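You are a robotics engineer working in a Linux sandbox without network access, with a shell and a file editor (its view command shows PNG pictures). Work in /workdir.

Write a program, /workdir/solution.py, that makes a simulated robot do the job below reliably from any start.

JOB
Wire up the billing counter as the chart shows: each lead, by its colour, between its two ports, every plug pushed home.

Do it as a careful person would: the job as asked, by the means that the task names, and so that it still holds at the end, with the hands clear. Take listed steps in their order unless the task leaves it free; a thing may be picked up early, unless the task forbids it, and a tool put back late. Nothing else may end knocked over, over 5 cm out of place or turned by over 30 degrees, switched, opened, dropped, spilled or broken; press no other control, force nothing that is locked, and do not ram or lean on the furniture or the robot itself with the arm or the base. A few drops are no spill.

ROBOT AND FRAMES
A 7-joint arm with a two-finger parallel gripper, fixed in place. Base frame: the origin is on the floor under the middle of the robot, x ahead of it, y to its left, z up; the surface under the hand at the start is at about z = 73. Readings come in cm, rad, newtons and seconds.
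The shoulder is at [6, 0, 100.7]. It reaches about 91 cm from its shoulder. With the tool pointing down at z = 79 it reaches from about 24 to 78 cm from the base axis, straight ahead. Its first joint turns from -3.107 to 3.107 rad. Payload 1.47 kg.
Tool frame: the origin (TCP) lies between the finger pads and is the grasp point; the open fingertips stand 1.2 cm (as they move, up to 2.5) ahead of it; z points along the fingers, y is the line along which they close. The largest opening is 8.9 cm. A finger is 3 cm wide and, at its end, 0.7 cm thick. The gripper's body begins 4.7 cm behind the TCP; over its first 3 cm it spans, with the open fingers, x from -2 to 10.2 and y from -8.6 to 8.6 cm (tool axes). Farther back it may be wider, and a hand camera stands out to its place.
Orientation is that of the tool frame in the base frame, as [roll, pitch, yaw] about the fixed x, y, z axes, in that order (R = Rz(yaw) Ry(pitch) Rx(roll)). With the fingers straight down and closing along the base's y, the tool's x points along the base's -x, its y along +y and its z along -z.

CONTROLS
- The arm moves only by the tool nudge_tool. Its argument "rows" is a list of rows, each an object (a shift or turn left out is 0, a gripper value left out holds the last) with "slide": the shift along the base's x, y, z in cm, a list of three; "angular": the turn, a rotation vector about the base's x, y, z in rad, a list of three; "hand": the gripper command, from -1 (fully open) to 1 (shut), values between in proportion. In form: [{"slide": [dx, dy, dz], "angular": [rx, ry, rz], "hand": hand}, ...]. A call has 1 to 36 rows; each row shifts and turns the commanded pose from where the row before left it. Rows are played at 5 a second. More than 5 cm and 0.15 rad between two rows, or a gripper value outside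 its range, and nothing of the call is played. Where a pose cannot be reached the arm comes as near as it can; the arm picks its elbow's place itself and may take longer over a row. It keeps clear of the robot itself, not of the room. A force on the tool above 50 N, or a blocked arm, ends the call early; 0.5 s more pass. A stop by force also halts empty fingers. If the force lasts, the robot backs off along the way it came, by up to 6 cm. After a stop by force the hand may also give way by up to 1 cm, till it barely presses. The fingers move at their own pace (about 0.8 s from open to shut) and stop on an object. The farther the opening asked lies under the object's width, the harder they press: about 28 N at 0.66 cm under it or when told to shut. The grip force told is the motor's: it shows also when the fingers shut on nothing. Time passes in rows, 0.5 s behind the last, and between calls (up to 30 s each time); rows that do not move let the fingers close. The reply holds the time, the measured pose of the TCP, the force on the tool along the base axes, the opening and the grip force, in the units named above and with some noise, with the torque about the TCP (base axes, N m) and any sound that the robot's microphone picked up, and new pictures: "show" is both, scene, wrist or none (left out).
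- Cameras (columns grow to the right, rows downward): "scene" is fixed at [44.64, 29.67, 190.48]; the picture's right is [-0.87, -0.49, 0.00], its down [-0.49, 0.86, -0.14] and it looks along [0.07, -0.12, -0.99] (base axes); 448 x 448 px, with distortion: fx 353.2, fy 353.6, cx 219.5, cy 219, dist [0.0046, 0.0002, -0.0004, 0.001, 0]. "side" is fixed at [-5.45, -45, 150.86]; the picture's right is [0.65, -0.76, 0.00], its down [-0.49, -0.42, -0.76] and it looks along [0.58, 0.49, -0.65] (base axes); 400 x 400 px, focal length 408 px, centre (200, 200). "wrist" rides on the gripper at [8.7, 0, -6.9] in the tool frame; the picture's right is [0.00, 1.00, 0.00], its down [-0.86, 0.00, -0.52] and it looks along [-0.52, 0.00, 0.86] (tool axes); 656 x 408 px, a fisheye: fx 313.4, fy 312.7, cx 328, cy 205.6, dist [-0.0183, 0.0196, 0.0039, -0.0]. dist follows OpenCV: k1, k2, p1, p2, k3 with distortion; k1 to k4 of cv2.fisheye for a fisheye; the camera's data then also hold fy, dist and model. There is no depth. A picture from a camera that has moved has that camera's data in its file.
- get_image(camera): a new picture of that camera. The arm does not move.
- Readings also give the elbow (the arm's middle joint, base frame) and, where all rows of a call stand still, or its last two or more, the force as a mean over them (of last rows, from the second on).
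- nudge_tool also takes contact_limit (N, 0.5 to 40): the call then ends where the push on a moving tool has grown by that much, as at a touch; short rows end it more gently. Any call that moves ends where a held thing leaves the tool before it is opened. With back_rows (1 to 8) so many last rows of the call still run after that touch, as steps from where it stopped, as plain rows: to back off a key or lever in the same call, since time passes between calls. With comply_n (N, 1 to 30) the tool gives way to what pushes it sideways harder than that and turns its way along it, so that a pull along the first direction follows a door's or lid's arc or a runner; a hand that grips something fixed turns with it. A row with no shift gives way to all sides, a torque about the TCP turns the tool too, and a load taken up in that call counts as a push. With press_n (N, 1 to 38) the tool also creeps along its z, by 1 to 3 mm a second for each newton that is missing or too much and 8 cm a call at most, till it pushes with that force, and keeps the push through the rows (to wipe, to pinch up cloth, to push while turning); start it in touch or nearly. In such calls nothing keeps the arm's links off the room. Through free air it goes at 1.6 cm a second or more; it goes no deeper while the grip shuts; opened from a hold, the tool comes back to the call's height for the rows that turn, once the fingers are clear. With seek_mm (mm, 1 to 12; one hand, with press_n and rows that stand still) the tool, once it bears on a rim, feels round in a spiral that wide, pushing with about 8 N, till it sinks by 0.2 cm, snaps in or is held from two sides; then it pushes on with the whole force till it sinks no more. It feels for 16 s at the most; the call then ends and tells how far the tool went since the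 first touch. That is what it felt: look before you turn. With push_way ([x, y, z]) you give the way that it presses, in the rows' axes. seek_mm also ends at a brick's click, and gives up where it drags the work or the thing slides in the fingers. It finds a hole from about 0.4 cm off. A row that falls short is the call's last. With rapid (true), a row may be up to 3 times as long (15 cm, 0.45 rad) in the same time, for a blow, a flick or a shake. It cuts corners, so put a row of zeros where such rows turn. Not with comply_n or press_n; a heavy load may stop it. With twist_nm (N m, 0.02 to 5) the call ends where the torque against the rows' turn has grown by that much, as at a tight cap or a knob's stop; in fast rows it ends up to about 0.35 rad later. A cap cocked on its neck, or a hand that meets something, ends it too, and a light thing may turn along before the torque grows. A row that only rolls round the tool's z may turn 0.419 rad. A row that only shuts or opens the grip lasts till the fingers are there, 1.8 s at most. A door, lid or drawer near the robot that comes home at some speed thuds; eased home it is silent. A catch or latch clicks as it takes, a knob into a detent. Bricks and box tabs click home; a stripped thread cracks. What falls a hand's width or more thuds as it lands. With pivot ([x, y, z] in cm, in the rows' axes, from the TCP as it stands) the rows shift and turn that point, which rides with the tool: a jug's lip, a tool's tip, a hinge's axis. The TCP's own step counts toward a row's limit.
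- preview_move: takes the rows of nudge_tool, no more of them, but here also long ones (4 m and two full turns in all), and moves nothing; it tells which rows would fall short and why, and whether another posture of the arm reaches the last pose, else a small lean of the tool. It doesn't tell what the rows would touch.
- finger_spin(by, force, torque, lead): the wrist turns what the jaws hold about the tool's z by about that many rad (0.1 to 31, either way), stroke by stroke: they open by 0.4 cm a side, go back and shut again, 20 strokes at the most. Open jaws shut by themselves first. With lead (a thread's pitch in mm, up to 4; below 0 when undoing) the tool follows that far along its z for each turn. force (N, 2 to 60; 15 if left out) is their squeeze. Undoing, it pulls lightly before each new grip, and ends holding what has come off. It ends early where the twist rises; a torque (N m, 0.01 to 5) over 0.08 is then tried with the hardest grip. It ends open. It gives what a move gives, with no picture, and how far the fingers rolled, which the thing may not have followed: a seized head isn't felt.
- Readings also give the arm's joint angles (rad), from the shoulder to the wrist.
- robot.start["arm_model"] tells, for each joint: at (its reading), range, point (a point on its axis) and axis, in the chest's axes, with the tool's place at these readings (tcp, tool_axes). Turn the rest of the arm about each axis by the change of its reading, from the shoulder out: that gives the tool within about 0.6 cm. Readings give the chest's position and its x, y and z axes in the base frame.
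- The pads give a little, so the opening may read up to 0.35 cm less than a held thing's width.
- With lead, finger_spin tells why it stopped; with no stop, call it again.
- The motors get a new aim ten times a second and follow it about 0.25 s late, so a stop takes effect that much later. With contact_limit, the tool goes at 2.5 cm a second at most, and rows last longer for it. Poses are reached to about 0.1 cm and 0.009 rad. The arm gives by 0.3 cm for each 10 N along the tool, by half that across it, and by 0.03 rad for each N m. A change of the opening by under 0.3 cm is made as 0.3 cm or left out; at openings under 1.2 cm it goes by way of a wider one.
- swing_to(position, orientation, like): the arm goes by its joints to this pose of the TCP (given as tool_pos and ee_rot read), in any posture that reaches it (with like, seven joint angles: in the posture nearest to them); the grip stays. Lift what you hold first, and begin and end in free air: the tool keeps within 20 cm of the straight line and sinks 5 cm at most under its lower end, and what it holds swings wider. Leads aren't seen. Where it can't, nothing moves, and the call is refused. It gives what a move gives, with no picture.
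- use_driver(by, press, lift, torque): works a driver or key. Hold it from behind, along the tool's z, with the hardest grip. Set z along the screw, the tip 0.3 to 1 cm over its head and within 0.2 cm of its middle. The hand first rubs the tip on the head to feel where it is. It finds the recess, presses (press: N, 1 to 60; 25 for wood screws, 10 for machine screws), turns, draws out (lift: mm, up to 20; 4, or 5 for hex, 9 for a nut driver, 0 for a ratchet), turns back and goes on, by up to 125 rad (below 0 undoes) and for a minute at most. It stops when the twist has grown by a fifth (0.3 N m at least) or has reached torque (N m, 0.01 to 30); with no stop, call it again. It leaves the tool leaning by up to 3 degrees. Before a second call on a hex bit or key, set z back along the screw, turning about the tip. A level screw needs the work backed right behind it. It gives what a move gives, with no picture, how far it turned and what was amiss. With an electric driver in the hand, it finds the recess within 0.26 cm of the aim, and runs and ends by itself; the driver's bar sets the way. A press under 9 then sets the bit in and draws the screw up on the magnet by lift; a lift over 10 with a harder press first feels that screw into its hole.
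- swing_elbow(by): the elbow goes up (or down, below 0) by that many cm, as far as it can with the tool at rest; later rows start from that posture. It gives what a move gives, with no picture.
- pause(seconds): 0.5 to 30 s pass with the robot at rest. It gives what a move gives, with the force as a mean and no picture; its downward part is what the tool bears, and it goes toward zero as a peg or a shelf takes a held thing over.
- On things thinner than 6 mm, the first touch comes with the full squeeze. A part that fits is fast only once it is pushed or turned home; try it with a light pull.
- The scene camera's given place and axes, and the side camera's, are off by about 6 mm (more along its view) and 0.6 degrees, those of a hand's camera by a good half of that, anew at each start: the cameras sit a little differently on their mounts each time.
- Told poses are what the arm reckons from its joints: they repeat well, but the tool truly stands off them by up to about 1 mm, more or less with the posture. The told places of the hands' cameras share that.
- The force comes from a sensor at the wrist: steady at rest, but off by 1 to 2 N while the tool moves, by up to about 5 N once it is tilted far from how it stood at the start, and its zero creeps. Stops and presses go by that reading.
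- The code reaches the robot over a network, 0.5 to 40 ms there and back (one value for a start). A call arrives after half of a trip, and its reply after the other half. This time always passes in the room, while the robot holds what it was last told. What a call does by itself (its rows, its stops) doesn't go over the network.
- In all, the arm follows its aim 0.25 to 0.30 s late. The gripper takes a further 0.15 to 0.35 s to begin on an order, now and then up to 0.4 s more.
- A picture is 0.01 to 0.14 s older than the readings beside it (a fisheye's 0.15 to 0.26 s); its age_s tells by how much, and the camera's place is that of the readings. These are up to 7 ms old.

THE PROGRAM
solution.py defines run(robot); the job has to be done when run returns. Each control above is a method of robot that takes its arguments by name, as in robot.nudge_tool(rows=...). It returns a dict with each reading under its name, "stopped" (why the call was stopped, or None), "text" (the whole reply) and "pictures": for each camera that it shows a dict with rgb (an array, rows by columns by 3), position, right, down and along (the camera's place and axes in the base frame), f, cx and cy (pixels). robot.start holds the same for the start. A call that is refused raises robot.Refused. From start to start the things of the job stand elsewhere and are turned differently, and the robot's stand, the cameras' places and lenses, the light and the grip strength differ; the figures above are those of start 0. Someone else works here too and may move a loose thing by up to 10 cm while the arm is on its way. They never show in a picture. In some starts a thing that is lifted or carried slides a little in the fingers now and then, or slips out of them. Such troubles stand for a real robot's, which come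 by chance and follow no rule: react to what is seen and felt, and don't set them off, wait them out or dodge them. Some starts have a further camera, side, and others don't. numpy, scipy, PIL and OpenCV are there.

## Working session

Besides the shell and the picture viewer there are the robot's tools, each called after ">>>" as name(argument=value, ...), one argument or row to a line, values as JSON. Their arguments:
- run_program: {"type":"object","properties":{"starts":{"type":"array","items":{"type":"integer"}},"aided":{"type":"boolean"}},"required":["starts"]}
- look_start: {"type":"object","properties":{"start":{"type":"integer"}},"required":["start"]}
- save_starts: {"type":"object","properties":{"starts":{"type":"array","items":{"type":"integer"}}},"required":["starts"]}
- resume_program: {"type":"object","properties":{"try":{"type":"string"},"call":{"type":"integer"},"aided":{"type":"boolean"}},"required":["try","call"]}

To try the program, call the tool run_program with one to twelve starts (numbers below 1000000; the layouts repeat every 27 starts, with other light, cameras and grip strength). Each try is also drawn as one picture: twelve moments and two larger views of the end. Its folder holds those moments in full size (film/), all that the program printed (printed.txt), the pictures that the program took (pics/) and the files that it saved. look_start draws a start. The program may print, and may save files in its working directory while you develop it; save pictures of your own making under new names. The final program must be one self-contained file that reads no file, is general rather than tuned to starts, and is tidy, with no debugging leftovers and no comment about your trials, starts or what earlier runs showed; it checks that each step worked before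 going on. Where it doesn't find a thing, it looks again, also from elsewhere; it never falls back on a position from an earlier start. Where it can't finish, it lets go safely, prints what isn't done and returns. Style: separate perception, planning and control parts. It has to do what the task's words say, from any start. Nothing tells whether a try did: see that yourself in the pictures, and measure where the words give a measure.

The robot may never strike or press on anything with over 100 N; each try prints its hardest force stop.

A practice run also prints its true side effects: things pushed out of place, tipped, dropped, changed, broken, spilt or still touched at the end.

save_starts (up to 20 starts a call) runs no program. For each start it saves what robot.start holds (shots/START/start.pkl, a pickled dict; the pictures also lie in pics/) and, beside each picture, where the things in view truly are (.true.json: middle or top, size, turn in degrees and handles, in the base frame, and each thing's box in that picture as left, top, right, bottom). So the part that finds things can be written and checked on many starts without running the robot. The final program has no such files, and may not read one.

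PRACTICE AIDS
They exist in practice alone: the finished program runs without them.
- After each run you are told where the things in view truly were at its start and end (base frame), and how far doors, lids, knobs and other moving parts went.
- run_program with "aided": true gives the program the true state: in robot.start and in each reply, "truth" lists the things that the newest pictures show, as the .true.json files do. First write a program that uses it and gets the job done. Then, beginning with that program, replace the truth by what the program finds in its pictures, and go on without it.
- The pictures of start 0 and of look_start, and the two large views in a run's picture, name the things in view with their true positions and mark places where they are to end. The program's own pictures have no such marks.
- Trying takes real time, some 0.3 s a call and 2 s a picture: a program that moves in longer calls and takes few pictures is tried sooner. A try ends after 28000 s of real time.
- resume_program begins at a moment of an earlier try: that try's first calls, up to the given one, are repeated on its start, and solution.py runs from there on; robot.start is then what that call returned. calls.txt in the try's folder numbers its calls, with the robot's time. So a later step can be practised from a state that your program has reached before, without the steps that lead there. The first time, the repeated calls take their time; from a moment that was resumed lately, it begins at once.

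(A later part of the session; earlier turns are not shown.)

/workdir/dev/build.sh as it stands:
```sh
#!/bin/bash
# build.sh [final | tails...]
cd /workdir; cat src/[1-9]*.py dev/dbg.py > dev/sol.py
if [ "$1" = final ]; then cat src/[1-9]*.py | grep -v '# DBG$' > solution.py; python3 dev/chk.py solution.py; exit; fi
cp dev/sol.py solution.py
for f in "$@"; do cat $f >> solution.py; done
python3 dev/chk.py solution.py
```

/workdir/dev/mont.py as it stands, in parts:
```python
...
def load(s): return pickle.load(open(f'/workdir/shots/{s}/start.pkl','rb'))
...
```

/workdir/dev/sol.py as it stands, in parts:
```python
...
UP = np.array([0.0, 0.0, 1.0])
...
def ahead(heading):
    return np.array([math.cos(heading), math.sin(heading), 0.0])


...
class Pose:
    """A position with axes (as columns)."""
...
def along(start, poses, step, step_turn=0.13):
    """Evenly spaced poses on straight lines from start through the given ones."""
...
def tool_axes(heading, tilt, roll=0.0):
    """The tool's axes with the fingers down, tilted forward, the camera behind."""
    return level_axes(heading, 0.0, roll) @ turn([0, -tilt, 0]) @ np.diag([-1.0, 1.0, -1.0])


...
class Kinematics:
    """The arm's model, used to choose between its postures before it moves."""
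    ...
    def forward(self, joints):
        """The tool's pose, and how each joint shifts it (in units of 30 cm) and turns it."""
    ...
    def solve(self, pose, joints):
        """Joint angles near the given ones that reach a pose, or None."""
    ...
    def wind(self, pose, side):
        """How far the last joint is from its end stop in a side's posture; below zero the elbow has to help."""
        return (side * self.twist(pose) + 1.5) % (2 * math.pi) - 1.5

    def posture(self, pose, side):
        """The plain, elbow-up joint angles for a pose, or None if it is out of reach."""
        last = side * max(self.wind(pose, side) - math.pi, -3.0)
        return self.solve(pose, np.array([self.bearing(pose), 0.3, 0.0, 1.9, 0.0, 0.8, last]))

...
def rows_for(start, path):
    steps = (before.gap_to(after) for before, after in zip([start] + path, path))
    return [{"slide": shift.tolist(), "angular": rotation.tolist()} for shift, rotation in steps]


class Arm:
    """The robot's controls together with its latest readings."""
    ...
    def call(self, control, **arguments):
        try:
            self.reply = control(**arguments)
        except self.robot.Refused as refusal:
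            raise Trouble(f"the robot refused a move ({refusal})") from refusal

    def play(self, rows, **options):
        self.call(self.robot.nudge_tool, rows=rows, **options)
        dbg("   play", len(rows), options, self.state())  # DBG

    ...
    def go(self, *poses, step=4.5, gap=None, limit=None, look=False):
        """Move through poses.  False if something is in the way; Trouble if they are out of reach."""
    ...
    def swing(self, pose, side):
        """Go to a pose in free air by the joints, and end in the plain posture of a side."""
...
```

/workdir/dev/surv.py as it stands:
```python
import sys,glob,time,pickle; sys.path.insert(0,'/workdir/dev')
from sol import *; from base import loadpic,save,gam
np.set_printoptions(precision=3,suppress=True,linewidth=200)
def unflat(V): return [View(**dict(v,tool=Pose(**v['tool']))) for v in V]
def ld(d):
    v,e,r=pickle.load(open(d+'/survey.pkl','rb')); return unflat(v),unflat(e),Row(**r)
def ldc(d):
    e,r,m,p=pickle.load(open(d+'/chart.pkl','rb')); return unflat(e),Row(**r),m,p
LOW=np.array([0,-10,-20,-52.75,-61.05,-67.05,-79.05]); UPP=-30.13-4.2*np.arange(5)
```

>>> run_program(
  starts=[2,7,8,11,15,16,17,18,19,20],
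)

```text
start 2: the program ran to its end; ended at 910 s after 350 calls; force stops 0; side effects: none; picture: runs/022_start2/film.png
truly, at the start (base frame, cm): yellow lead middle [40.1, 42.8, 73.3]; yellow plug middle [54.2, 44.9, 73.7], turned -96.0 degrees; yellow plug middle [53.4, 37.7, 73.7], turned -96.0 degrees; blue lead middle [42.1, 22.2, 73.3]; blue plug middle [55.4, 26.8, 73.6], turned -86.0 degrees; blue plug middle [56.0, 19.7, 73.6], turned -86.0 degrees; purple lead middle [39.1, 11.7, 73.3]; purple plug middle [53.1, 9.6, 73.6], turned -113.0 degrees; purple plug middle [50.2, 3.0, 73.6], turned -113.0 degrees; green lead middle [41.1, -6.2, 73.3]; green plug middle [54.6, -1.9, 73.7], turned -87.0 degrees; green plug middle [55.0, -9.1, 73.7], turned -87.0 degrees; red lead middle [38.7, -16.8, 73.4]; red plug middle [52.7, -12.8, 73.7], turned -91.0 degrees; red plug middle [51.8, -19.9, 73.7], turned -87.0 degrees; orange lead middle [36.3, -26.1, 73.4]
truly, at the end (base frame, cm): yellow lead middle [48.3, 22.8, 76.7]; yellow plug middle [60.1, 34.6, 77.0], turned -91.0 degrees; yellow plug middle [60.1, 10.3, 83.4], turned -91.0 degrees; blue lead middle [49.8, 28.0, 76.5]; blue plug middle [59.9, 44.5, 77.0], turned -89.0 degrees; blue plug middle [59.9, 14.4, 83.3], turned -91.0 degrees; purple lead middle [47.6, 14.4, 76.7]; purple plug middle [59.9, 24.5, 76.9], turned -89.0 degrees; purple plug middle [59.9, 6.0, 83.3], turned -90.0 degrees; green lead middle [48.2, -7.5, 75.6]; green plug middle [60.1, -8.2, 77.0], turned -91.0 degrees; green plug middle [60.1, -16.4, 77.0], turned -91.0 degrees; red lead middle [53.1, -15.0, 78.6]; red plug middle [60.0, -2.4, 83.3], turned -90.0 degrees; red plug middle [59.9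, -34.3, 77.0], turned -94.0 degrees; orange lead middle [52.8, -10.5, 79.3]
All plugs are home.

start 7: the program ran to its end; ended at 1432 s after 558 calls; force stops 0; side effects: none; picture: runs/022_start7/film.png
truly, at the start (base frame, cm): yellow lead middle [-2.5, 60.3, 73.3]; yellow plug middle [8.6, 69.2, 73.7], turned -66.0 degrees; yellow plug middle [11.6, 62.7, 73.7], turned -66.0 degrees; blue lead middle [19.5, 47.6, 73.3]; blue plug middle [27.4, 59.3, 73.6], turned -49.0 degrees; blue plug middle [32.1, 53.8, 73.6], turned -49.0 degrees; purple lead middle [26.7, 35.9, 73.3]; purple plug middle [34.1, 47.9, 73.6], turned -46.0 degrees; purple plug middle [39.1, 42.6, 73.6], turned -46.0 degrees; green lead middle [37.2, 27.5, 73.3]; green plug middle [42.5, 40.7, 73.7], turned -37.0 degrees; green plug middle [48.3, 36.4, 73.7], turned -37.0 degrees; red lead middle [47.4, 13.6, 73.3]; red plug middle [53.8, 26.1, 73.7], turned -42.0 degrees; red plug middle [59.1, 21.3, 73.7], turned -42.0 degrees; orange lead middle [62.4, -5.0, 73.3]
truly, at the end (base frame, cm): yellow lead middle [25.5, 49.7, 76.8]; yellow plug middle [25.2, 66.9, 77.0], turned -44.0 degrees; yellow plug middle [42.4, 49.8, 83.4], turned -45.0 degrees; blue lead middle [22.0, 55.1, 76.7]; blue plug middle [18.0, 73.8, 77.0], turned -45.0 degrees; blue plug middle [39.3, 52.6, 83.4], turned -45.0 degrees; purple lead middle [30.1, 44.2, 76.9]; purple plug middle [32.1, 59.7, 77.0], turned -45.0 degrees; purple plug middle [45.2, 46.6, 83.3], turned -45.0 degrees; green lead middle [48.7, 25.1, 74.3]; green plug middle [55.4, 36.7, 77.0], turned -45.0 degrees; green plug middle [61.3, 30.8, 77.0], turned -45.0 degrees; red lead middle [55.0, 23.3, 76.3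]; red plug middle [51.2, 40.7, 83.4], turned -44.0 degrees; red plug middle [73.8, 18.0, 76.9], turned -47.0 degrees; orange lead middle [48.1, 27.1, 76.7]
All plugs are home.

start 8: the program ran to its end; ended at 1016 s after 437 calls; force stops 0; side effects: none; picture: runs/022_start8/film.png
truly, at the start (base frame, cm): yellow lead middle [31.2, 43.3, 73.3]; yellow plug middle [45.3, 45.8, 73.7], turned -94.0 degrees; yellow plug middle [44.7, 38.6, 73.7], turned -94.0 degrees; blue lead middle [34.2, 27.9, 73.4]; blue plug middle [48.3, 29.2, 73.6], turned -102.0 degrees; blue plug middle [46.9, 22.0, 73.6], turned -97.0 degrees; purple lead middle [43.8, 22.0, 73.3]; purple plug middle [58.0, 23.9, 73.6], turned -96.0 degrees; purple plug middle [56.6, 16.8, 73.6], turned -96.0 degrees; green lead middle [40.4, -5.6, 73.3]; green plug middle [53.7, -0.9, 73.7], turned -92.0 degrees; green plug middle [54.5, -8.2, 73.7], turned -84.0 degrees; red lead middle [30.2, -7.7, 73.3]; red plug middle [43.4, -4.7, 73.7], turned -98.0 degrees; red plug middle [44.1, -12.2, 73.7], turned -92.0 degrees; orange lead middle [33.3, -27.6, 73.3]
truly, at the end (base frame, cm): yellow lead middle [48.2, 21.6, 76.8]; yellow plug middle [60.1, 34.5, 76.9], turned -89.0 degrees; yellow plug middle [60.1, 10.3, 83.4], turned -90.0 degrees; blue lead middle [49.4, 28.9, 76.6]; blue plug middle [59.9, 44.5, 77.0], turned -89.0 degrees; blue plug middle [59.9, 14.5, 83.3], turned -90.0 degrees; purple lead middle [47.6, 14.5, 76.7]; purple plug middle [59.9, 24.5, 77.0], turned -90.0 degrees; purple plug middle [59.9, 6.0, 83.4], turned -90.0 degrees; green lead middle [48.4, -17.1, 74.5]; green plug middle [60.1, -8.2, 77.0], turned -90.0 degrees; green plug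 middle [60.1, -16.5, 77.0], turned -90.0 degrees; red lead middle [50.1, -17.5, 76.5]; red plug middle [59.9, -2.4, 83.3], turned -90.0 degrees; red plug middle [59.9, -34.4, 76.9], turned -92.0 degrees; orange lead middle [48.3, -9.7, 76.8]
All plugs are home.

start 11: the program ran to its end; ended at 915 s after 391 calls; force stops 0; side effects: none; picture: runs/022_start11/film.png
truly, at the start (base frame, cm): yellow lead middle [29.8, 49.9, 73.3]; yellow plug middle [43.0, 44.4, 73.7], turned -127.0 degrees; yellow plug middle [38.6, 38.6, 73.7], turned -127.0 degrees; blue lead middle [25.8, 25.2, 73.4]; blue plug middle [39.8, 27.4, 73.7], turned -96.0 degrees; blue plug middle [39.0, 20.2, 73.6], turned -96.0 degrees; purple lead middle [37.4, 28.7, 73.3]; purple plug middle [51.0, 24.8, 73.6], turned -121.0 degrees; purple plug middle [47.3, 18.6, 73.6], turned -121.0 degrees; green lead middle [36.9, -7.2, 73.4]; green plug middle [48.6, 0.7, 73.7], turned -69.0 degrees; green plug middle [51.2, -5.9, 73.7], turned -74.0 degrees; red lead middle [37.7, -14.5, 73.4]; red plug middle [51.6, -18.9, 73.7], turned -112.0 degrees; red plug middle [47.1, -24.1, 73.7], turned -123.0 degrees; orange lead middle [22.7, -23.2, 73.1]
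truly, at the end (base frame, cm): yellow lead middle [43.2, 21.6, 76.8]; yellow plug middle [55.1, 34.5, 76.9], turned -90.0 degrees; yellow plug middle [55.1, 10.2, 83.4], turned -90.0 degrees; blue lead middle [44.6, 28.5, 76.4]; blue plug middle [54.9, 44.5, 76.9], turned -88.0 degrees; blue plug middle [54.9, 14.4, 83.4], turned -90.0 degrees; purple lead middle [42.6, 14.3, 77.0]; purple plug middle [54.9, 24.5, 77.0], turned -89.0 degrees; purple plug middle [54.9, 6.0, 83.3], turned -90.0 degrees; green lead middle [41.6, -12.4, 74.7]; green plug middle [55.1, -8.2, 77.0], turned -90.0 degrees; green plug middle [55.1, -16.5, 77.0], turned -90.0 degrees; red lead middle [45.2, -17.6, 76.7]; red plug middle [54.9, -2.4, 83.5], turned -90.0 degrees; red plug middle [55.0, -34.4, 77.0], turned -91.0 degrees; orange lead middle [43.2, -9.7, 76.9]
All plugs are home.

start 15: the program ran to its end; ended at 1587 s after 619 calls; force stops 0; side effects: none; picture: runs/022_start15/film.png
truly, at the start (base frame, cm): yellow lead middle [13.3, 53.9, 73.4]; yellow plug middle [15.4, 67.9, 73.7], turned -26.0 degrees; yellow plug middle [22.2, 65.3, 73.7], turned -23.0 degrees; blue lead middle [15.2, 49.9, 73.4]; blue plug middle [24.5, 60.5, 73.7], turned -51.0 degrees; blue plug middle [28.4, 54.6, 73.6], turned -56.0 degrees; purple lead middle [32.2, 31.6, 73.3]; purple plug middle [33.6, 45.6, 73.6], turned -20.0 degrees; purple plug middle [40.4, 43.1, 73.6], turned -20.0 degrees; green lead middle [41.7, 19.1, 73.3]; green plug middle [41.2, 33.2, 73.7], turned -18.0 degrees; green plug middle [48.3, 31.8, 73.7], turned -13.0 degrees; red lead middle [41.9, 12.1, 73.4]; red plug middle [49.0, 24.2, 73.7], turned -37.0 degrees; red plug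 middle [53.9, 19.4, 73.7], turned -47.0 degrees; orange lead middle [54.3, -5.0, 73.3]
truly, at the end (base frame, cm): yellow lead middle [25.3, 50.4, 77.0]; yellow plug middle [25.2, 66.9, 77.0], turned -43.0 degrees; yellow plug middle [42.4, 49.8, 83.4], turned -45.0 degrees; blue lead middle [24.3, 45.6, 74.1]; blue plug middle [24.0, 58.3, 73.9], turned 25.0 degrees; blue plug middle [29.6, 54.6, 73.6], turned -10.0 degrees; purple lead middle [31.2, 43.4, 76.5]; purple plug middle [32.1, 59.7, 77.0], turned -45.0 degrees; purple plug middle [45.2, 46.6, 83.3], turned -45.0 degrees; green lead middle [48.3, 25.5, 74.3]; green plug middle [55.4, 36.7, 77.0], turned -46.0 degrees; green plug middle [61.3, 30.8, 77.0], turned -45.0 degrees; red lead middle [55.1, 22.8, 76.6]; red plug middle [51.2, 40.7, 83.4], turned -45.0 degrees; red plug middle [73.8, 18.0, 77.0], turned -46.0 degrees; orange lead middle [48.3, 27.4, 76.5]
Setback: the lead caught on something.
Setback: the plug slipped out of the fingers.
Setback: the blue plug was not where it had been seen.
Setback: the blue plug was not where it had been seen.
Setback: the blue plug was not where it had been seen.
Setback: the blue plug was not where it had been seen.
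Setback: the blue plug was not where it had been seen.
Setback: the blue plug was not where it had been seen.
Setback: the orange plug was not where it had been seen.
Setback: the blue plug was not where it had been seen.
Plugs that are not home: 2 blue

start 16: the program ran to its end; ended at 913 s after 391 calls; force stops 8, the hardest at 87 N; side effects: none; picture: runs/022_start16/film.png
truly, at the start (base frame, cm): yellow lead middle [36.9, 39.9, 73.3]; yellow plug middle [48.9, 47.6, 73.7], turned -72.0 degrees; yellow plug middle [51.2, 40.8, 73.7], turned -72.0 degrees; blue lead middle [31.4, 28.3, 73.3]; blue plug middle [45.5, 27.7, 73.6], turned -107.0 degrees; blue plug middle [43.3, 20.8, 73.6], turned -107.0 degrees; purple lead middle [32.5, 13.4, 73.3]; purple plug middle [46.5, 15.3, 73.6], turned -97.0 degrees; purple plug middle [45.6, 8.2, 73.6], turned -97.0 degrees; green lead middle [32.9, -2.4, 73.3]; green plug middle [46.9, 0.0, 73.7], turned -95.0 degrees; green plug middle [46.3, -7.2, 73.7], turned -95.0 degrees; red lead middle [35.0, -16.8, 73.3]; red plug middle [49.1, -16.1, 73.7], turned -102.0 degrees; red plug middle [47.6, -23.1, 73.7], turned -102.0 degrees; orange lead middle [22.5, -29.3, 73.1]
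truly, at the end (base frame, cm): yellow lead middle [46.0, 24.4, 77.9]; yellow plug middle [55.1, 34.5, 77.0], turned -91.0 degrees; yellow plug middle [55.1, 10.2, 83.5], turned -91.0 degrees; blue lead middle [44.7, 27.8, 76.5]; blue plug middle [54.9, 44.5, 77.0], turned -88.0 degrees; blue plug middle [54.9, 14.4, 83.4], turned -90.0 degrees; purple lead middle [42.6, 14.1, 76.9]; purple plug middle [54.9, 24.5, 77.0], turned -90.0 degrees; purple plug middle [54.9, 6.0, 83.3], turned -91.0 degrees; green lead middle [42.2, -13.0, 76.6]; green plug middle [55.0, -8.2, 77.0], turned -91.0 degrees; green plug middle [55.1, -16.5, 77.0], turned -91.0 degrees; red lead middle [45.3, -18.3, 76.8]; red plug middle [55.0, -2.4, 83.4], turned -90.0 degrees; red plug middle [55.0, -34.5, 77.0], turned -91.0 degrees; orange lead middle [43.3, -9.7, 76.7]
Setback: the arm was stopped while it swung round.
Setback: the arm was stopped while it swung round.
All plugs are home.

start 17: the program ran to its end; ended at 1708 s after 667 calls; force stops 0; side effects: none; picture: runs/022_start17/film.png
truly, at the start (base frame, cm): yellow lead middle [39.2, 45.7, 73.3]; yellow plug middle [51.6, 52.8, 73.7], turned -75.0 degrees; yellow plug middle [53.5, 45.9, 73.7], turned -75.0 degrees; blue lead middle [37.9, 32.6, 73.3]; blue plug middle [51.8, 34.6, 73.6], turned -97.0 degrees; blue plug middle [51.0, 27.4, 73.6], turned -97.0 degrees; purple lead middle [35.8, 13.7, 73.3]; purple plug middle [48.7, 19.4, 73.6], turned -81.0 degrees; purple plug middle [49.9, 12.3, 73.6], turned -81.0 degrees; green lead middle [37.7, -1.5, 73.3]; green plug middle [51.7, 1.2, 73.7], turned -94.0 degrees; green plug middle [51.2, -6.0, 73.7], turned -94.0 degrees; red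 lead middle [38.5, -17.0, 73.3]; red plug middle [51.4, -11.5, 73.7], turned -82.0 degrees; red plug middle [52.5, -18.7, 73.7], turned -82.0 degrees; orange lead middle [30.0, -29.9, 73.3]
truly, at the end (base frame, cm): yellow lead middle [48.5, 26.1, 76.5]; yellow plug middle [60.1, 39.4, 77.0], turned -88.0 degrees; yellow plug middle [60.1, 15.3, 83.4], turned -90.0 degrees; blue lead middle [46.8, 15.4, 75.8]; blue plug middle [59.9, 19.4, 83.3], turned -89.0 degrees; blue plug middle [54.7, 20.5, 73.7], turned -21.0 degrees; purple lead middle [45.4, 21.2, 78.2]; purple plug middle [47.0, 28.2, 74.0], turned -82.0 degrees; purple plug middle [59.9, 11.1, 83.3], turned -91.0 degrees; green lead middle [46.7, -7.7, 74.6]; green plug middle [60.1, -3.2, 77.0], turned -90.0 degrees; green plug middle [60.1, -11.5, 77.0], turned -90.0 degrees; red lead middle [49.9, -12.9, 76.8]; red plug middle [59.9, 2.6, 83.3], turned -90.0 degrees; red plug middle [59.9, -29.5, 76.9], turned -91.0 degrees; orange lead middle [48.2, -4.8, 77.0]
Setback: the lead caught on something.
Setback: no blue plug can be reached.
Setback: no blue plug can be reached.
Setback: the fingers came down on something.
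Setback: the fingers did not close on the plug as planned.
Setback: the fingers did not close on the plug as planned.
Setback: the purple plug was not where it had been seen.
Setback: the fingers did not close on the plug as planned.
Plugs that are not home: 1 blue, 1 purple

start 18: the program ran to its end; ended at 1135 s after 455 calls; force stops 0; side effects: none; picture: runs/022_start18/film.png
truly, at the start (base frame, cm): yellow lead middle [-6.7, 60.8, 73.3]; yellow plug middle [5.3, 68.5, 73.7], turned -72.0 degrees; yellow plug middle [7.5, 61.6, 73.7], turned -72.0 degrees; blue lead middle [9.2, 55.5, 73.3]; blue plug middle [19.8, 64.7, 73.6], turned -64.0 degrees; blue plug middle [23.0, 58.3, 73.6], turned -64.0 degrees; purple lead middle [19.7, 42.2, 73.3]; purple plug middle [25.9, 54.8, 73.6], turned -41.0 degrees; purple plug middle [31.4, 50.1, 73.6], turned -41.0 degrees; green lead middle [31.2, 26.1, 73.3]; green plug middle [39.4, 37.8, 73.7], turned -50.0 degrees; green plug middle [44.1, 32.3, 73.7], turned -50.0 degrees; red lead middle [49.7, 15.0, 73.4]; red plug middle [49.9, 29.5, 73.7], turned -13.0 degrees; red plug middle [56.4, 26.7, 73.7], turned -16.0 degrees; orange lead middle [55.3, 7.9, 73.4]
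truly, at the end (base frame, cm): yellow lead middle [22.4, 52.9, 76.7]; yellow plug middle [21.7, 70.4, 77.0], turned -44.0 degrees; yellow plug middle [38.8, 53.3, 83.4], turned -46.0 degrees; blue lead middle [18.0, 58.9, 76.7]; blue plug middle [14.4, 77.4, 76.9], turned -45.0 degrees; blue plug middle [35.7, 56.1, 83.3], turned -45.0 degrees; purple lead middle [27.0, 47.3, 76.7]; purple plug middle [28.6, 63.2, 76.9], turned -43.0 degrees; purple plug middle [41.7, 50.2, 83.4], turned -45.0 degrees; green lead middle [44.9, 28.1, 74.7]; green plug middle [51.8, 40.3, 77.0], turned -46.0 degrees; green plug middle [57.7, 34.4, 77.0], turned -45.0 degrees; red lead middle [52.1, 25.9, 76.7]; red plug middle [47.6, 44.2, 83.3], turned -44.0 degrees; red plug middle [70.3, 21.6, 77.0], turned -46.0 degrees; orange lead middle [44.6, 30.6, 76.8]
Setback: the plug sits badly between the fingers.
All plugs are home.

start 19: the program ran to its end; ended at 1445 s after 566 calls; force stops 0; side effects: none; picture: runs/022_start19/film.png
truly, at the start (base frame, cm): yellow lead middle [28.3, 38.6, 73.3]; yellow plug middle [40.2, 46.6, 73.7], turned -70.0 degrees; yellow plug middle [42.6, 39.8, 73.7], turned -70.0 degrees; blue lead middle [24.5, 24.6, 73.3]; blue plug middle [38.6, 24.9, 73.6], turned -104.0 degrees; blue plug middle [36.9, 17.9, 73.6], turned -104.0 degrees; purple lead middle [36.5, 7.8, 73.4]; purple plug middle [49.4, 13.2, 73.6], turned -79.0 degrees; purple plug middle [50.6, 6.4, 73.6], turned -88.0 degrees; green lead middle [31.6, 0.8, 73.4]; green plug middle [44.9, -0.5, 73.7], turned -113.0 degrees; green plug middle [44.3, -7.3, 73.7], turned -112.0 degrees; red lead middle [31.1, -21.7, 73.4]; red plug middle [44.2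, -17.0, 73.7], turned -85.0 degrees; red plug middle [45.2, -24.2, 73.7], turned -86.0 degrees; orange lead middle [40.8, -21.6, 73.3]
truly, at the end (base frame, cm): yellow lead middle [43.1, 21.7, 77.1]; yellow plug middle [55.1, 34.5, 77.0], turned -90.0 degrees; yellow plug middle [55.1, 10.2, 83.4], turned -91.0 degrees; blue lead middle [44.5, 28.6, 76.5]; blue plug middle [54.9, 44.4, 77.0], turned -88.0 degrees; blue plug middle [54.9, 14.4, 83.4], turned -90.0 degrees; purple lead middle [43.3, 14.1, 76.5]; purple plug middle [54.9, 24.5, 77.0], turned -89.0 degrees; purple plug middle [54.9, 6.0, 83.3], turned -90.0 degrees; green lead middle [42.4, -8.6, 75.6]; green plug middle [55.1, -8.2, 77.0], turned -91.0 degrees; green plug middle [55.1, -16.4, 77.0], turned -92.0 degrees; red lead middle [45.2, -16.7, 76.9]; red plug middle [54.9, -2.4, 83.3], turned -90.0 degrees; red plug middle [54.9, -34.4, 77.0], turned -92.0 degrees; orange lead middle [44.3, -12.1, 76.9]
Setback: the green plug was not where it had been seen.
Setback: the lead caught on something.
Setback: the lead caught on something.
Setback: the fingers did not close on the plug as planned.
All plugs are home.

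start 20: the program ran to its end; ended at 1039 s after 460 calls; force stops 0; side effects: none; picture: runs/022_start20/film.png
truly, at the start (base frame, cm): yellow lead middle [-6.2, 57.9, 73.3]; yellow plug middle [3.9, 68.0, 73.7], turned -60.0 degrees; yellow plug middle [7.6, 61.8, 73.7], turned -59.0 degrees; blue lead middle [8.4, 46.1, 73.3]; blue plug middle [17.5, 56.9, 73.6], turned -55.0 degrees; blue plug middle [21.6, 51.1, 73.6], turned -55.0 degrees; purple lead middle [25.4, 34.9, 73.3]; purple plug middle [28.4, 48.7, 73.6], turned -27.0 degrees; purple plug middle [34.8, 45.4, 73.6], turned -27.0 degrees; green lead middle [33.7, 26.9, 73.3]; green plug middle [41.3, 39.0, 73.7], turned -47.0 degrees; green plug middle [46.2, 33.7, 73.7], turned -47.0 degrees; red lead middle [42.0, 11.9, 73.3]; red plug middle [46.7, 25.1, 73.7], turned -34.0 degrees; red plug middle [52.7, 21.1, 73.7], turned -34.0 degrees; orange lead middle [56.4, 13.7, 73.3]
truly, at the end (base frame, cm): yellow lead middle [22.3, 52.9, 76.8]; yellow plug middle [21.7, 70.5, 76.9], turned -45.0 degrees; yellow plug middle [38.8, 53.3, 83.4], turned -45.0 degrees; blue lead middle [18.5, 58.8, 76.4]; blue plug middle [14.5, 77.3, 77.0], turned -44.0 degrees; blue plug middle [35.7, 56.1, 83.4], turned -45.0 degrees; purple lead middle [27.3, 47.2, 77.1]; purple plug middle [28.6, 63.2, 77.0], turned -44.0 degrees; purple plug middle [41.7, 50.2, 83.4], turned -45.0 degrees; green lead middle [45.4, 27.5, 74.8]; green plug middle [51.9, 40.3, 77.0], turned -45.0 degrees; green plug middle [57.7, 34.4, 77.0], turned -46.0 degrees; red lead middle [51.5, 26.4, 76.6]; red plug middle [47.6, 44.2, 83.4], turned -45.0 degrees; red plug middle [70.3, 21.5, 76.9],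 turned -46.0 degrees; orange lead middle [44.4, 30.9, 77.0]
All plugs are home.
```

```bash
cd /workdir; python3 dev/sm.py 022; grep -n -B4 -A3 "swung round" runs/022_start16/log.txt | cut -c1-220 | head -40; cat runs/022_start16/printed.txt | tail -5
```

```text
2 S15/12 gr.19+ gr.20+ pu...s27+ pu.20+ ye.20+ ye.18+ bl.20+ bl.15+ re.19+ re.26+ or...21+ or..13+ ch [-0.06 0.04 f0.81]
7 S15/12 gr.15+ gr.24+ re.26+ re~ re..%34+ or.17+ or~ or~ or~ pu.21+ pu.19+ ye.22+ ye~ ye.19+ bl.14+ bl.26+ or~ or~ or~ or~ or~ or..25+ ch [-0.08 0.10 f0.82]
8 S15/12 gr.18+ gr.24+ re.25+ re~ re~ re.25+ or~ or.24+ or~ or.s30+ pu.19+ pu.20+ bl.18+ bl.20+ ye.21+ ye~ ye.26+ ch [-0.15 0.02 f0.82]
11 S16/12 gr.19+ gr.24+ re.19+ re~ re.37+ or.18+ or~ or.28+ pu.22+ pu.19+ bl~ bl.26+ bl~ bl.11+ ye.21+ ye.20+ ch [-0.08 0.06 f0.85]
15 S15/13 gr.20+ gr.25+ re~ re.20+ re~ re.18+ or.21+ or~ or~ or~{pull [3. 3. 0.]}!(caught on something) pu.18+ pu.15+ ye!(of the fingers) ye~ ye.20+ ye.36+ bl!(had been seen) bl!(had been seen) bl!(had been seen) or~ or~ or~ bl!(had been seen) bl!(had been seen) bl!(had been seen) or!(had been seen) or.26+ bl!(had been seen) bl~ bl~ ch [-0.07 0.16 f0.88]
16 S16/12 gr.14+ gr.20+ re.19+ re.20+ or{upright}!(it swung round) or{upright}!(it swung round) or{upright}.16+ or~ or.20+ pu.26+ pu.19+ ye.20+ ye.20+ bl.s16+ bl~ bl~ bl.16+ ch [-0.19 0.11 f0.83]
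17 S15/11S30/12 pu.20+ pu.19+ ye.20+ ye~ ye.18+ bl~ bl.32+ bl{pull [ 1. -3. -2.]}!(caught on something) bl<pop, thud>~ bl~ gr.21+ gr.19+ re.25+ re~ re.24+ or.20+ or.20+ bl~ bl~ bl~ bl!(can be reached) bl!(can be reached) bl~!(down on something) ch--- pu---~ pu~ pu!(plug as planned) pu~ pu!(plug as planned) pu~ pu!(had been seen) pu~!(plug as planned) pu~ ch [-0.05 0.28 f0.81]
18 S15/12 pu.25+ pu.21+ ye.18+ ye~ ye.s17+ bl~ bl.20+ bl.%!(between the fingers) bl---.24+ gr.20+ gr.20+ or.26+ or.22+ re~ re.18+ re~ re<thud>~ re.18+ ch [-0.11 0.05 f0.77]
19 S16/12 pu.s21+ pu.19+ gr.19+ gr!(had been seen) gr~ gr.33+ re.19+ re~ re.28+ or.20+ or~ or~{pull [ 2. -4. -0.]}!(caught on something) or~{pull [ 2. -4. -1.]}!(caught on something) bl.s26+ bl..30+ ye~ ye.20+ ye~ ye.21+ or~ or~!(plug as planned) or~ or.s15+ ch [-0.08 0.06 f0.80]
20 S15/12 pu.26+ pu.15+ bl.26+ bl~ bl.18+ ye.20+ ye~ ye.23+ gr.18+ gr.26+ re~ re~ re~ or.25+ or.25+ re~ re.21+ re~ re.18+ ch [-0.05 0.05 f0.74]
165-   play 4 {} t285.9 p[42.88 -4.17 92.39] q[-0.14 -0.34  0.02  2.53  0.04  0.88  2.92] F[ 4.4 -5.9 -9.4] g2.21 stopped in row 4: the force on the tool passed its limit at 62 N (the  ['stops so far: 1, the hardest at 6
166-   swing t287.3 p[ 43.8 -18.2  92.3] q[-0.48 -0.12  0.02  2.31  0.05  0.95  2.6 ] F[ 11.6  11.8 -16.5] g2.39 the force on the tool passed its limit at 60 N (the readings are from  ['stops so far: 2, the hardest at 62
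167-NOTE upright
168-   swing t288.4 p[ 46.2  -17.7   94.16] q[-0.46 -0.05  0.02  2.17  0.06  1.06  2.6 ] F[  9.6  11.1 -21.1] g2.44 the force on the tool passed its limit at 60 N (the readings are from  ['stops so far: 3, the hardest at
169:TROUBLE the arm was stopped while it swung round
170-socket orange 2 try 2 288.4
171-   play 2 {} t289.5 p[ 43.4  -15.95  93.14] q[-0.46 -0.17  0.04  2.33  0.04  0.98  2.62] F[ 10.8   6.  -17.3] g2.35 stopped in row 2: the force on the tool passed its limit at 87 N (the  ['stops so far: 4, the hardes
172-   swing t290.4 p[ 43.28 -17.94  92.51] q[-0.48 -0.13  0.    2.31  0.07  0.98  2.57] F[ 15.1  14.  -19.7] g2.44 the force on the tool passed its limit at 61 N (the readings are from  ['stops so far: 5, the hardest at
173-NOTE upright
174-   swing t291.6 p[ 45.63 -17.75  94.23] q[-0.46 -0.07  0.01  2.18  0.06  1.06  2.57] F[  8.    9.8 -16.4] g2.39 the force on the tool passed its limit at 59 N (the readings are from  ['stops so far: 6, the hardest at
175:TROUBLE the arm was stopped while it swung round
176-socket orange 2 try 3 291.6
177-   play 2 {} t293.3 p[ 42.5  -16.36  93.77] q[-0.45 -0.2   0.02  2.34  0.04  1.    2.59] F[ 11.3   8.  -16.3] g2.35 stopped in row 2: the force on the tool passed its limit at 61 N (the  ['stops so far: 7, the hardes
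178-   swing t294.4 p[ 42.96 -21.11  93.59] q[-0.5  -0.1  -0.04  2.25  0.05  1.    2.51] F[1.  1.1 0.9] g2.29 the force on the tool passed its limit at 62 N (the readings are from  ['stops so far: 8, the hardest at 87 N'
Setback: the arm was stopped while it swung round.
Setback: the arm was stopped while it swung round.
All plugs are home.
```

```bash
cd /workdir; sed -n 150,165p runs/022_start16/log.txt | cut -c1-200; sed -n 179,186p runs/022_start16/log.txt | cut -c1-200; ls runs/022_start16/film; cd dev; python3 kv.py 2 0.8 022_start16:22,23,24,25
```

```text
   play 2 {'contact_limit': 6.0} t268.9 p[49.33 -2.49 85.59] q[-0.29 -0.07  0.24  2.56  0.08  0.41  3.02] F[ 0.  -0.2 -1. ] g1.41  
   play 4 {'contact_limit': 10, 'show': 'wrist'} t270.3 p[49.21 -2.44 85.71] q[-0.3  -0.08  0.24  2.56  0.07  0.41  3.04] F[-0.3  0.  -0.2] g1.41  
  held [-0.05 -0.02] drop 0.04 pitch 0.02 fit 0.75 port [ 0.02 -0.01] 0.59 k 21
   play 5 {'contact_limit': 8} t272.1 p[51.68 -2.45 85.65] q[-0.3   0.    0.24  2.48  0.04  0.42  3.04] F[-0.5  0.1 -0.6] g1.41  
   play 8 {'press_n': 10.0, 'push_way': [0.9999999341964283, -0.00036277698266006295, 0.0], 'comply_n': 2, 'pivot': [4.472767332037439, -0.024541137698321062, -2.275656962671209]} t274.2 p[52.39 -2.4 
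  out [ 0.58 -0.02 -0.05] [-10.3   1.    2.7]  
  out [ 0.58 -0.02 -0.05] [-10.3   1.    2.7]  
   play 8 {'press_n': 20.0, 'push_way': [0.9999999341964283, -0.00036277698266006295, 0.0], 'comply_n': 2, 'pivot': [4.451692973238088, -0.07367624134868424, -2.3155703334639064]} t276.4 p[52.92 -2.39
  out [ 0.05 -0.05 -0.03] [-19.9  -0.5   3.3]  SNAP
   play 8 {'press_n': 1.0, 'push_way': [0.9999999341964283, -0.00036277698266006295, 0.0], 'comply_n': 2, 'pivot': [4.451813893048115, -0.056604204421854425, -2.315818108453329]} t278.9 p[52.85 -2.42 
   play 1 {} t280.3 p[52.85 -2.42 85.64] q[-0.19  0.03  0.13  2.45  0.02  0.4   3.07] F[-0.3  0.  -0.2] g2.39  
   play 3 {'contact_limit': 5.0} t281.9 p[52.18 -2.43 88.07] q[-0.19 -0.05  0.13  2.46  0.04  0.47  3.05] F[-0.7 -0.4 -0.7] g2.39  
   play 5 {'show': 'wrist'} t283.4 p[50.88 -2.55 90.41] q[-0.06 -0.19 -0.01  2.59  0.17  0.34  2.84] F[-0.5 -1.7 -2.1] g2.44  
  seated 0.01 0.89 red 0.0 k 22
socket orange 2 try 1 283.4
   play 4 {} t285.9 p[42.88 -4.17 92.39] q[-0.14 -0.34  0.02  2.53  0.04  0.88  2.92] F[ 4.4 -5.9 -9.4] g2.21 stopped in row 4: the force on the tool passed its limit at 62 N (the  ['stops so far: 1, 
NOTE upright
   swing t295.6 p[ 46.94 -24.59 105.07] q[-0.49 -0.   -0.05  1.8  -0.    1.35  2.51] F[-0.1  0.2  0.1] g2.29  ['stops so far: 8, the hardest at 87 N']
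   swing t296.5 p[ 46.92 -24.57 105.02] q[-0.49 -0.   -0.05  1.8  -0.    1.35  2.51] F[0.1 0.2 0.2] g2.29  ['stops so far: 8, the hardest at 87 N']
   swing t297.5 p[ 40.   -32.52  96.95] q[-0.6   0.01 -0.17  2.03  0.01  1.11  2.37] F[ 0.1  0.1 -0.2] g2.29  ['stops so far: 8, the hardest at 87 N']
   play 4 {'show': 'wrist'} t299.7 p[ 40.   -32.47  96.95] q[-0.59  0.01 -0.17  2.03  0.    1.11  2.38] F[0.  0.3 0. ] g8.88  ['stops so far: 8, the hardest at 87 N']
  plug [-20.42 -33.18] -0.01 0.94 cord 11 -> 2 direct cost 1.6 at -0.6 w1.8 o3.4 side -1 tilt 0.25 k 23
  plug [-20.42 -33.18] -0.01 0.94 cord 11 -> -23 direct cost 1.4 at -0.6 w1.8 o3.4 side -1 tilt 0.25 k 24
  plug [-20.   -25.61] 0.02 0.92 cord 13 -> 2 direct cost 1.6 at -0.6 w1.8 o3.4 side -1 tilt 0.25 k 25
00_0s.png
01_42s.png
02_71s.png
03_116s.png
04_150s.png
05_216s.png
06_269s.png
07_374s.png
08_466s.png
09_666s.png
10_781s.png
11_913s.png
```

View /workdir/tmp/s.png

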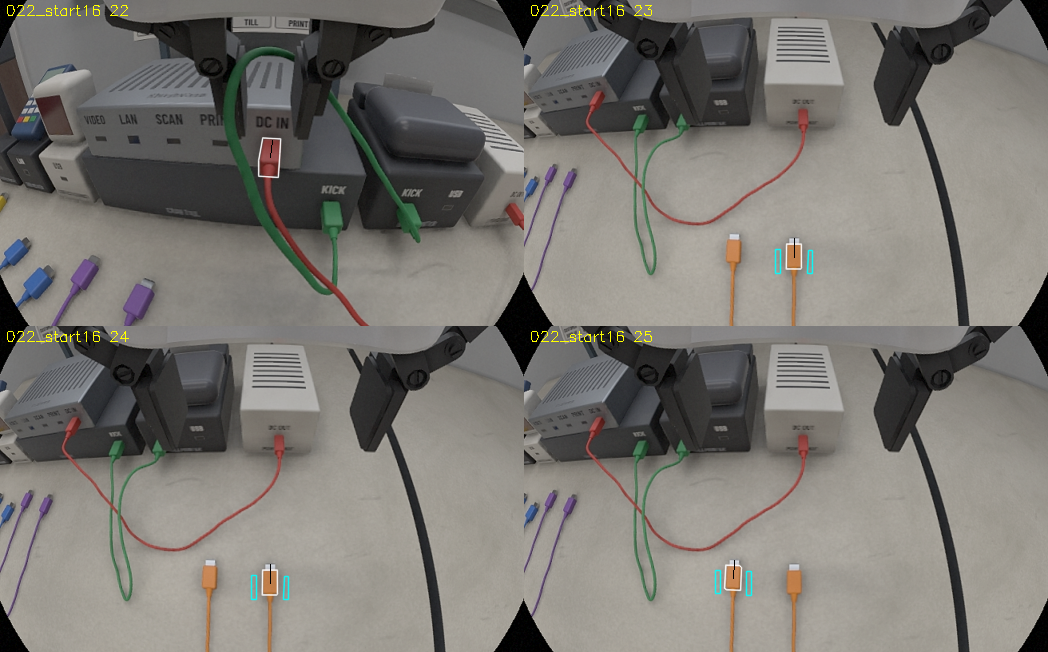

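```bash
cd /workdir; grep -E "^  plug|^socket" runs/022_start16/log.txt | sed -n '/socket red 1/,/socket ora/p' | cut -c1-150; cd dev; python3 kv.py 2 0.8 022_start16:19,20,21,18
```

```text
socket red 1 try 1 235.9
  plug [ -7.35 -15.94] 0.18 0.95 cord 0 -> -2 direct cost 29.2 at -0.6 w1.4 o3.0 side -1 tilt 0.25 k 19
  plug [ -7.38 -15.93] 0.18 0.97 cord 0 -> -2 direct cost 32.0 at -1.4 w1.4 o3.0 side -1 tilt 0.25 k 20
socket orange 2 try 1 283.4
```

View /workdir/tmp/s.png

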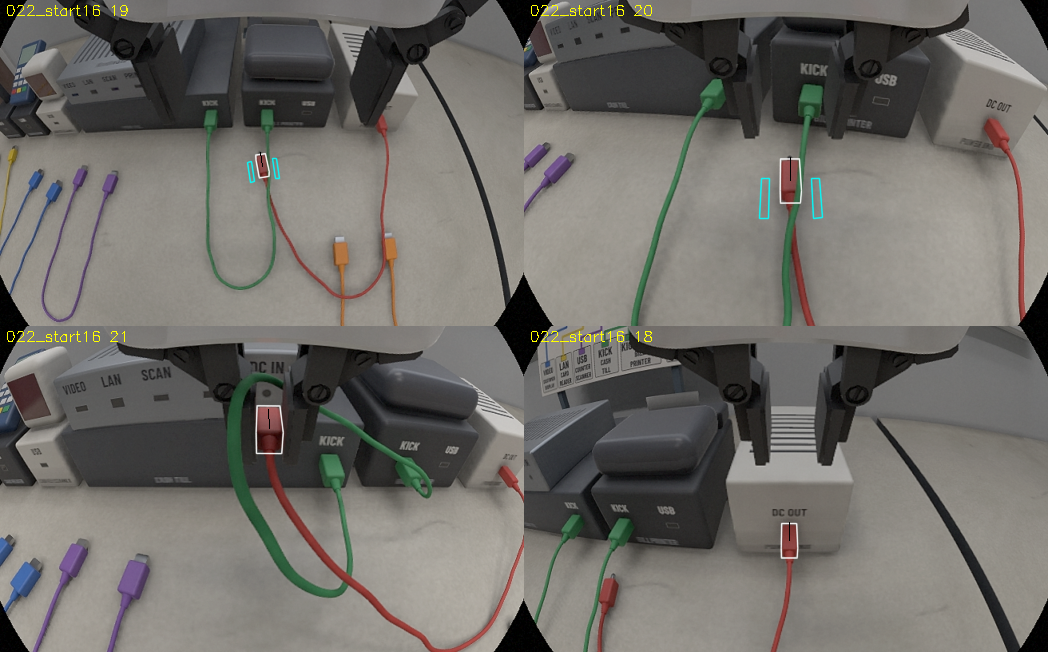

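```bash
cd /workdir; cat > dev/tr.sh <<'E'
#!/bin/bash
# tr.sh RUN_start colour : plug/aside/trouble lines of that colour's tries
awk -v c="$2" '/^socket/{on=($2==c)} on && /^socket|^  plug|^  aside|^TROUBLE|^NOTE|^  held/' /workdir/runs/$1/log.txt | sed 's/  */ /g; s/direct/D/; s/ASIDE/A/; s/ side / s/; s/ tilt / t/; s/ cost / c/; s/ cord / L/' | cut -c1-110
E
bash dev/tr.sh 022_start7 orange | tail -n +7
```

```text
 held [ 0.16 -0. ] drop 0.10 pitch 0.04 fit 0.84 port [ 0.04 -0.03] 0.75 k 33
socket orange 1 try 1 473.2
 plug [-11.96 -39.94] -1.32 0.9 L26 -> -27 A c5.8 at -0.6 w1.8 o3.4 s1 t0.25 k 35
 plug [-11.94 -39.98] -1.32 0.92 L26 -> -27 A c5.8 at -0.6 w1.8 o3.4 s1 t0.25 k 36
 aside to [ -6.5 -30.42 0.6 ] 0.58
socket orange 1 try 2 523.6
 plug [ -6.25 -30.23] -0.82 0.87 L26 -> -27 A c5.8 at -0.6 w1.8 o3.4 s1 t0.25 k 38
 plug [ -6.33 -30.32] -0.81 0.91 L26 -> -27 A c5.8 at -0.6 w1.8 o3.4 s1 t0.25 k 39
 aside to [ -8. -16.92 0.6 ] 0.28
socket orange 1 try 3 580.3
 plug [ -7.84 -16.73] -0.75 0.87 L26 -> -27 A c5.8 at -0.6 w1.8 o3.4 s1 t0.25 k 41
 plug [ -7.98 -17.07] -0.69 0.59 L26 -> -27 A c7.0 at 0.9 w1.8 o3.4 s1 t0.25 k 42
 aside to [ -8. -25.92 0.6 ] -0.01
socket orange 1 try 4 980.5
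 plug [ -7.88 -25.53] -0.85 0.86 L26 -> -27 A c5.8 at -0.6 w1.8 o3.4 s1 t0.25 k 80
 plug [ -7.96 -25.7 ] -0.76 0.89 L26 -> -27 A c5.8 at -0.6 w1.8 o3.4 s1 t0.25 k 81
 aside to [ -6.5 -33.42 0.6 ] -0.07
socket orange 1 try 5 1029.2
 plug [ -6.44 -33.09] -0.9 0.85 L26 -> -27 A c5.8 at -0.6 w1.8 o3.4 s1 t0.25 k 83
 plug [ -6.45 -33.13] -0.91 0.92 L26 -> -27 A c5.8 at -0.6 w1.8 o3.4 s1 t0.25 k 84
 aside to [ -8. -21.42 0.6 ] 0.28
socket orange 1 try 6 1085.6
 plug [ -8.21 -21.71] -0.7 0.91 L26 -> -27 A c7.9 at 0.9 w1.8 o2.7 s1 t0.25 k 86
 plug [ -8.26 -21.92] -0.63 0.93 L26 -> -27 A c13.2 at -10.3 w0.4 o1.6 s1 t0.00 k 87
 plug [ -8.22 -22. ] -0.63 0.91 L26 -> -27 A c14.3 at -11.5 w0.4 o1.6 s1 t0.00 k 88
 aside to [ -6.5 -28.92 0.6 ] -0.08
socket orange 1 try 7 1144.0
 plug [ -6.93 -29.08] -0.85 0.84 L26 -> -27 A c5.8 at -0.6 w1.8 o3.4 s1 t0.25 k 90
 plug [ -6.96 -29.12] -0.86 0.92 L26 -> -27 A c5.8 at -0.6 w1.8 o3.4 s1 t0.25 k 91
 aside to [ -8. -21.42 0.6 ] 0.22
socket orange 1 try 8 1197.6
 plug [ -8.25 -21.72] -0.71 0.9 L26 -> -27 A c8.7 at 1.8 w1.8 o2.7 s1 t0.50 k 93
 plug [ -8.3 -21.86] -0.66 0.92 L26 -> -27 A c13.3 at -9.4 w0.4 o1.6 s1 t0.00 k 94
 plug [ -8.26 -21.92] -0.65 0.91 L26 -> -27 D c24.6 at -0.6 w1.8 o3.4 s-1 t0.25 k 95
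 plug [ -8.34 -21.86] -0.67 0.93 L26 -> -27 A c26.2 at 1.8 w1.8 o2.7 s1 t0.25 k 96
 aside to [ -6.5 -28.92 0.6 ] 0.0
socket orange 1 try 9 1301.3
 plug [ -6.32 -28.62] -0.7 0.85 L26 -> -27 D c2.5 at -0.6 w1.8 o3.4 s-1 t0.25 k 98
 plug [ -6.39 -28.65] -0.72 0.92 L26 -> -27 D c2.7 at -0.6 w1.8 o3.4 s-1 t0.25 k 99
 held [0.19 0.12] drop 0.14 pitch 0.01 fit 0.83 port [0.03 0.02] 0.82 k 100
 held [-0.02 0.07] drop 0.12 pitch 0.02 fit 0.79 port [0.01 0.01] 0.83 k 101
```

```bash
cd /workdir/dev; cat > t3.py <<'E'
from surv import *
st=pickle.load(open('/workdir/shots/7/start.pkl','rb')); M=Kinematics(st)
print(M.limits)
def best(r,z,tilt,side=-1):
    p=M.shoulder*[1,1,0]+r*ahead(0.5)+UP*z; last=None
    for w in np.arange(0,-1.6,-0.02):
        pose=Pose(p,tool_axes(0.5-side*w,tilt))
        q=M.posture(pose,side) if last is None else M.solve(pose,last)
        if q is None: break
        last=q
    ok=min([w for w in np.arange(0,-1.6,-0.04) if M.posture(Pose(p,tool_axes(0.5-side*w,tilt)),side) is not None],default=9)
    return f'{w:.2f}/{ok:.2f}'
for tilt in (0.25,0.43,0.0):
  for z in (76,82,87):
    print(tilt,z,[best(r,z,tilt) for r in (35,42,50,57,63,70)])
q=np.array([2.13,0.58,-0.94,1.9,0.58,0.71,3.06]); t=M.forward(q)[0]; print(t.position,M.wind(t,-1),np.linalg.norm((t.position-M.shoulder)[:2]))
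E
python3 t3.py
```

```text
[[-3.054  3.054]
 [-2.025  2.059]
 [-3.054  3.054]
 [-0.052  3.159]
 [-3.054  3.054]
 [-1.658  3.107]
 [-3.054  3.054]]
0.25 76 ['-0.74/-1.56', '-0.74/-1.56', '-0.70/-1.56', '-0.62/-1.56', '-0.56/-1.56', '-0.42/-1.56']
0.25 82 ['-0.74/-1.56', '-0.74/-1.56', '-0.68/-1.56', '-0.62/-1.56', '-0.54/-1.56', '-0.42/-1.56']
0.25 87 ['-0.78/-1.56', '-0.76/-1.56', '-0.70/-1.56', '-0.62/-1.56', '-0.54/-1.56', '-0.42/-1.56']
0.43 76 ['-1.58/-1.56', '-0.72/-1.56', '-0.68/-1.56', '-0.62/-1.56', '-0.56/-1.56', '-0.48/-1.56']
0.43 82 ['-0.66/-1.56', '-0.68/-1.56', '-0.66/-1.56', '-0.62/-1.56', '-0.56/-1.56', '-0.46/-1.56']
0.43 87 ['-0.68/-1.56', '-0.68/-1.56', '-0.66/-1.56', '-0.62/-1.56', '-0.56/-1.56', '-0.46/-1.56']
0.0 76 ['-0.84/-1.56', '-0.80/-1.56', '-0.72/-1.56', '-0.62/-1.56', '-0.50/-1.56', '-0.30/-1.56']
0.0 82 ['-0.88/-1.56', '-0.82/-1.56', '-0.72/-1.56', '-0.62/-1.56', '-0.50/-1.56', '-0.28/-1.56']
0.0 87 ['-0.94/-1.56', '-0.84/-1.56', '-0.72/-1.56', '-0.62/-1.56', '-0.48/-1.56', '-0.26/-1.56']
[23.58  56.615 87.033] -0.27320376274568936 59.27753238622971
```

```bash
cd /workdir/dev; cat > tail_x.py <<'E'

def run(robot):
    a=Arm(robot); M=a.model
    def P(r,z,w,side,tilt=0.25): return Pose(M.shoulder*[1,1,0]+r*ahead(0.785)+UP*z,tool_axes(0.785-side*w,tilt))
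    def show(s,side): print(s,round(M.wind(a.pose,side),2),a.joints,np.round(a.reply['elbow']),(a.reply['stopped'] or '')[:60],a.reply['text'].split('chest axes')[1].split(chr(10))[1:])
    for r,z,lim in ((52,87,None),(52,87,6),(45,80,6)):
        side=-1
        a.swing(P(36,97,0.3,side),side); a.go(P(r,z,0.3,side))
        for w in (-0.2,-0.35,-0.5,-0.6,-0.7):
            a.play(rows_for(a.pose,along(a.pose,[P(r,z,w,side)],2)),**({'contact_limit':lim} if lim else {})); show(f'{r} {z} {lim} {w}',side)
        for _ in range(2):
            a.call(robot.swing_elbow,by=-6); show('elbow',side)
            a.play(rows_for(a.pose,along(a.pose,[P(r,z,w,side)],2)),**({'contact_limit':lim} if lim else {})); show(f'{r} {z} {lim} {w}',side)
        a.go(P(r,z+3,0.3,side)); a.go(P(36,97,0.3,side))
E
cd ..; bash dev/build.sh dev/tail_x.py
```

```text
unused ['load_state']
```

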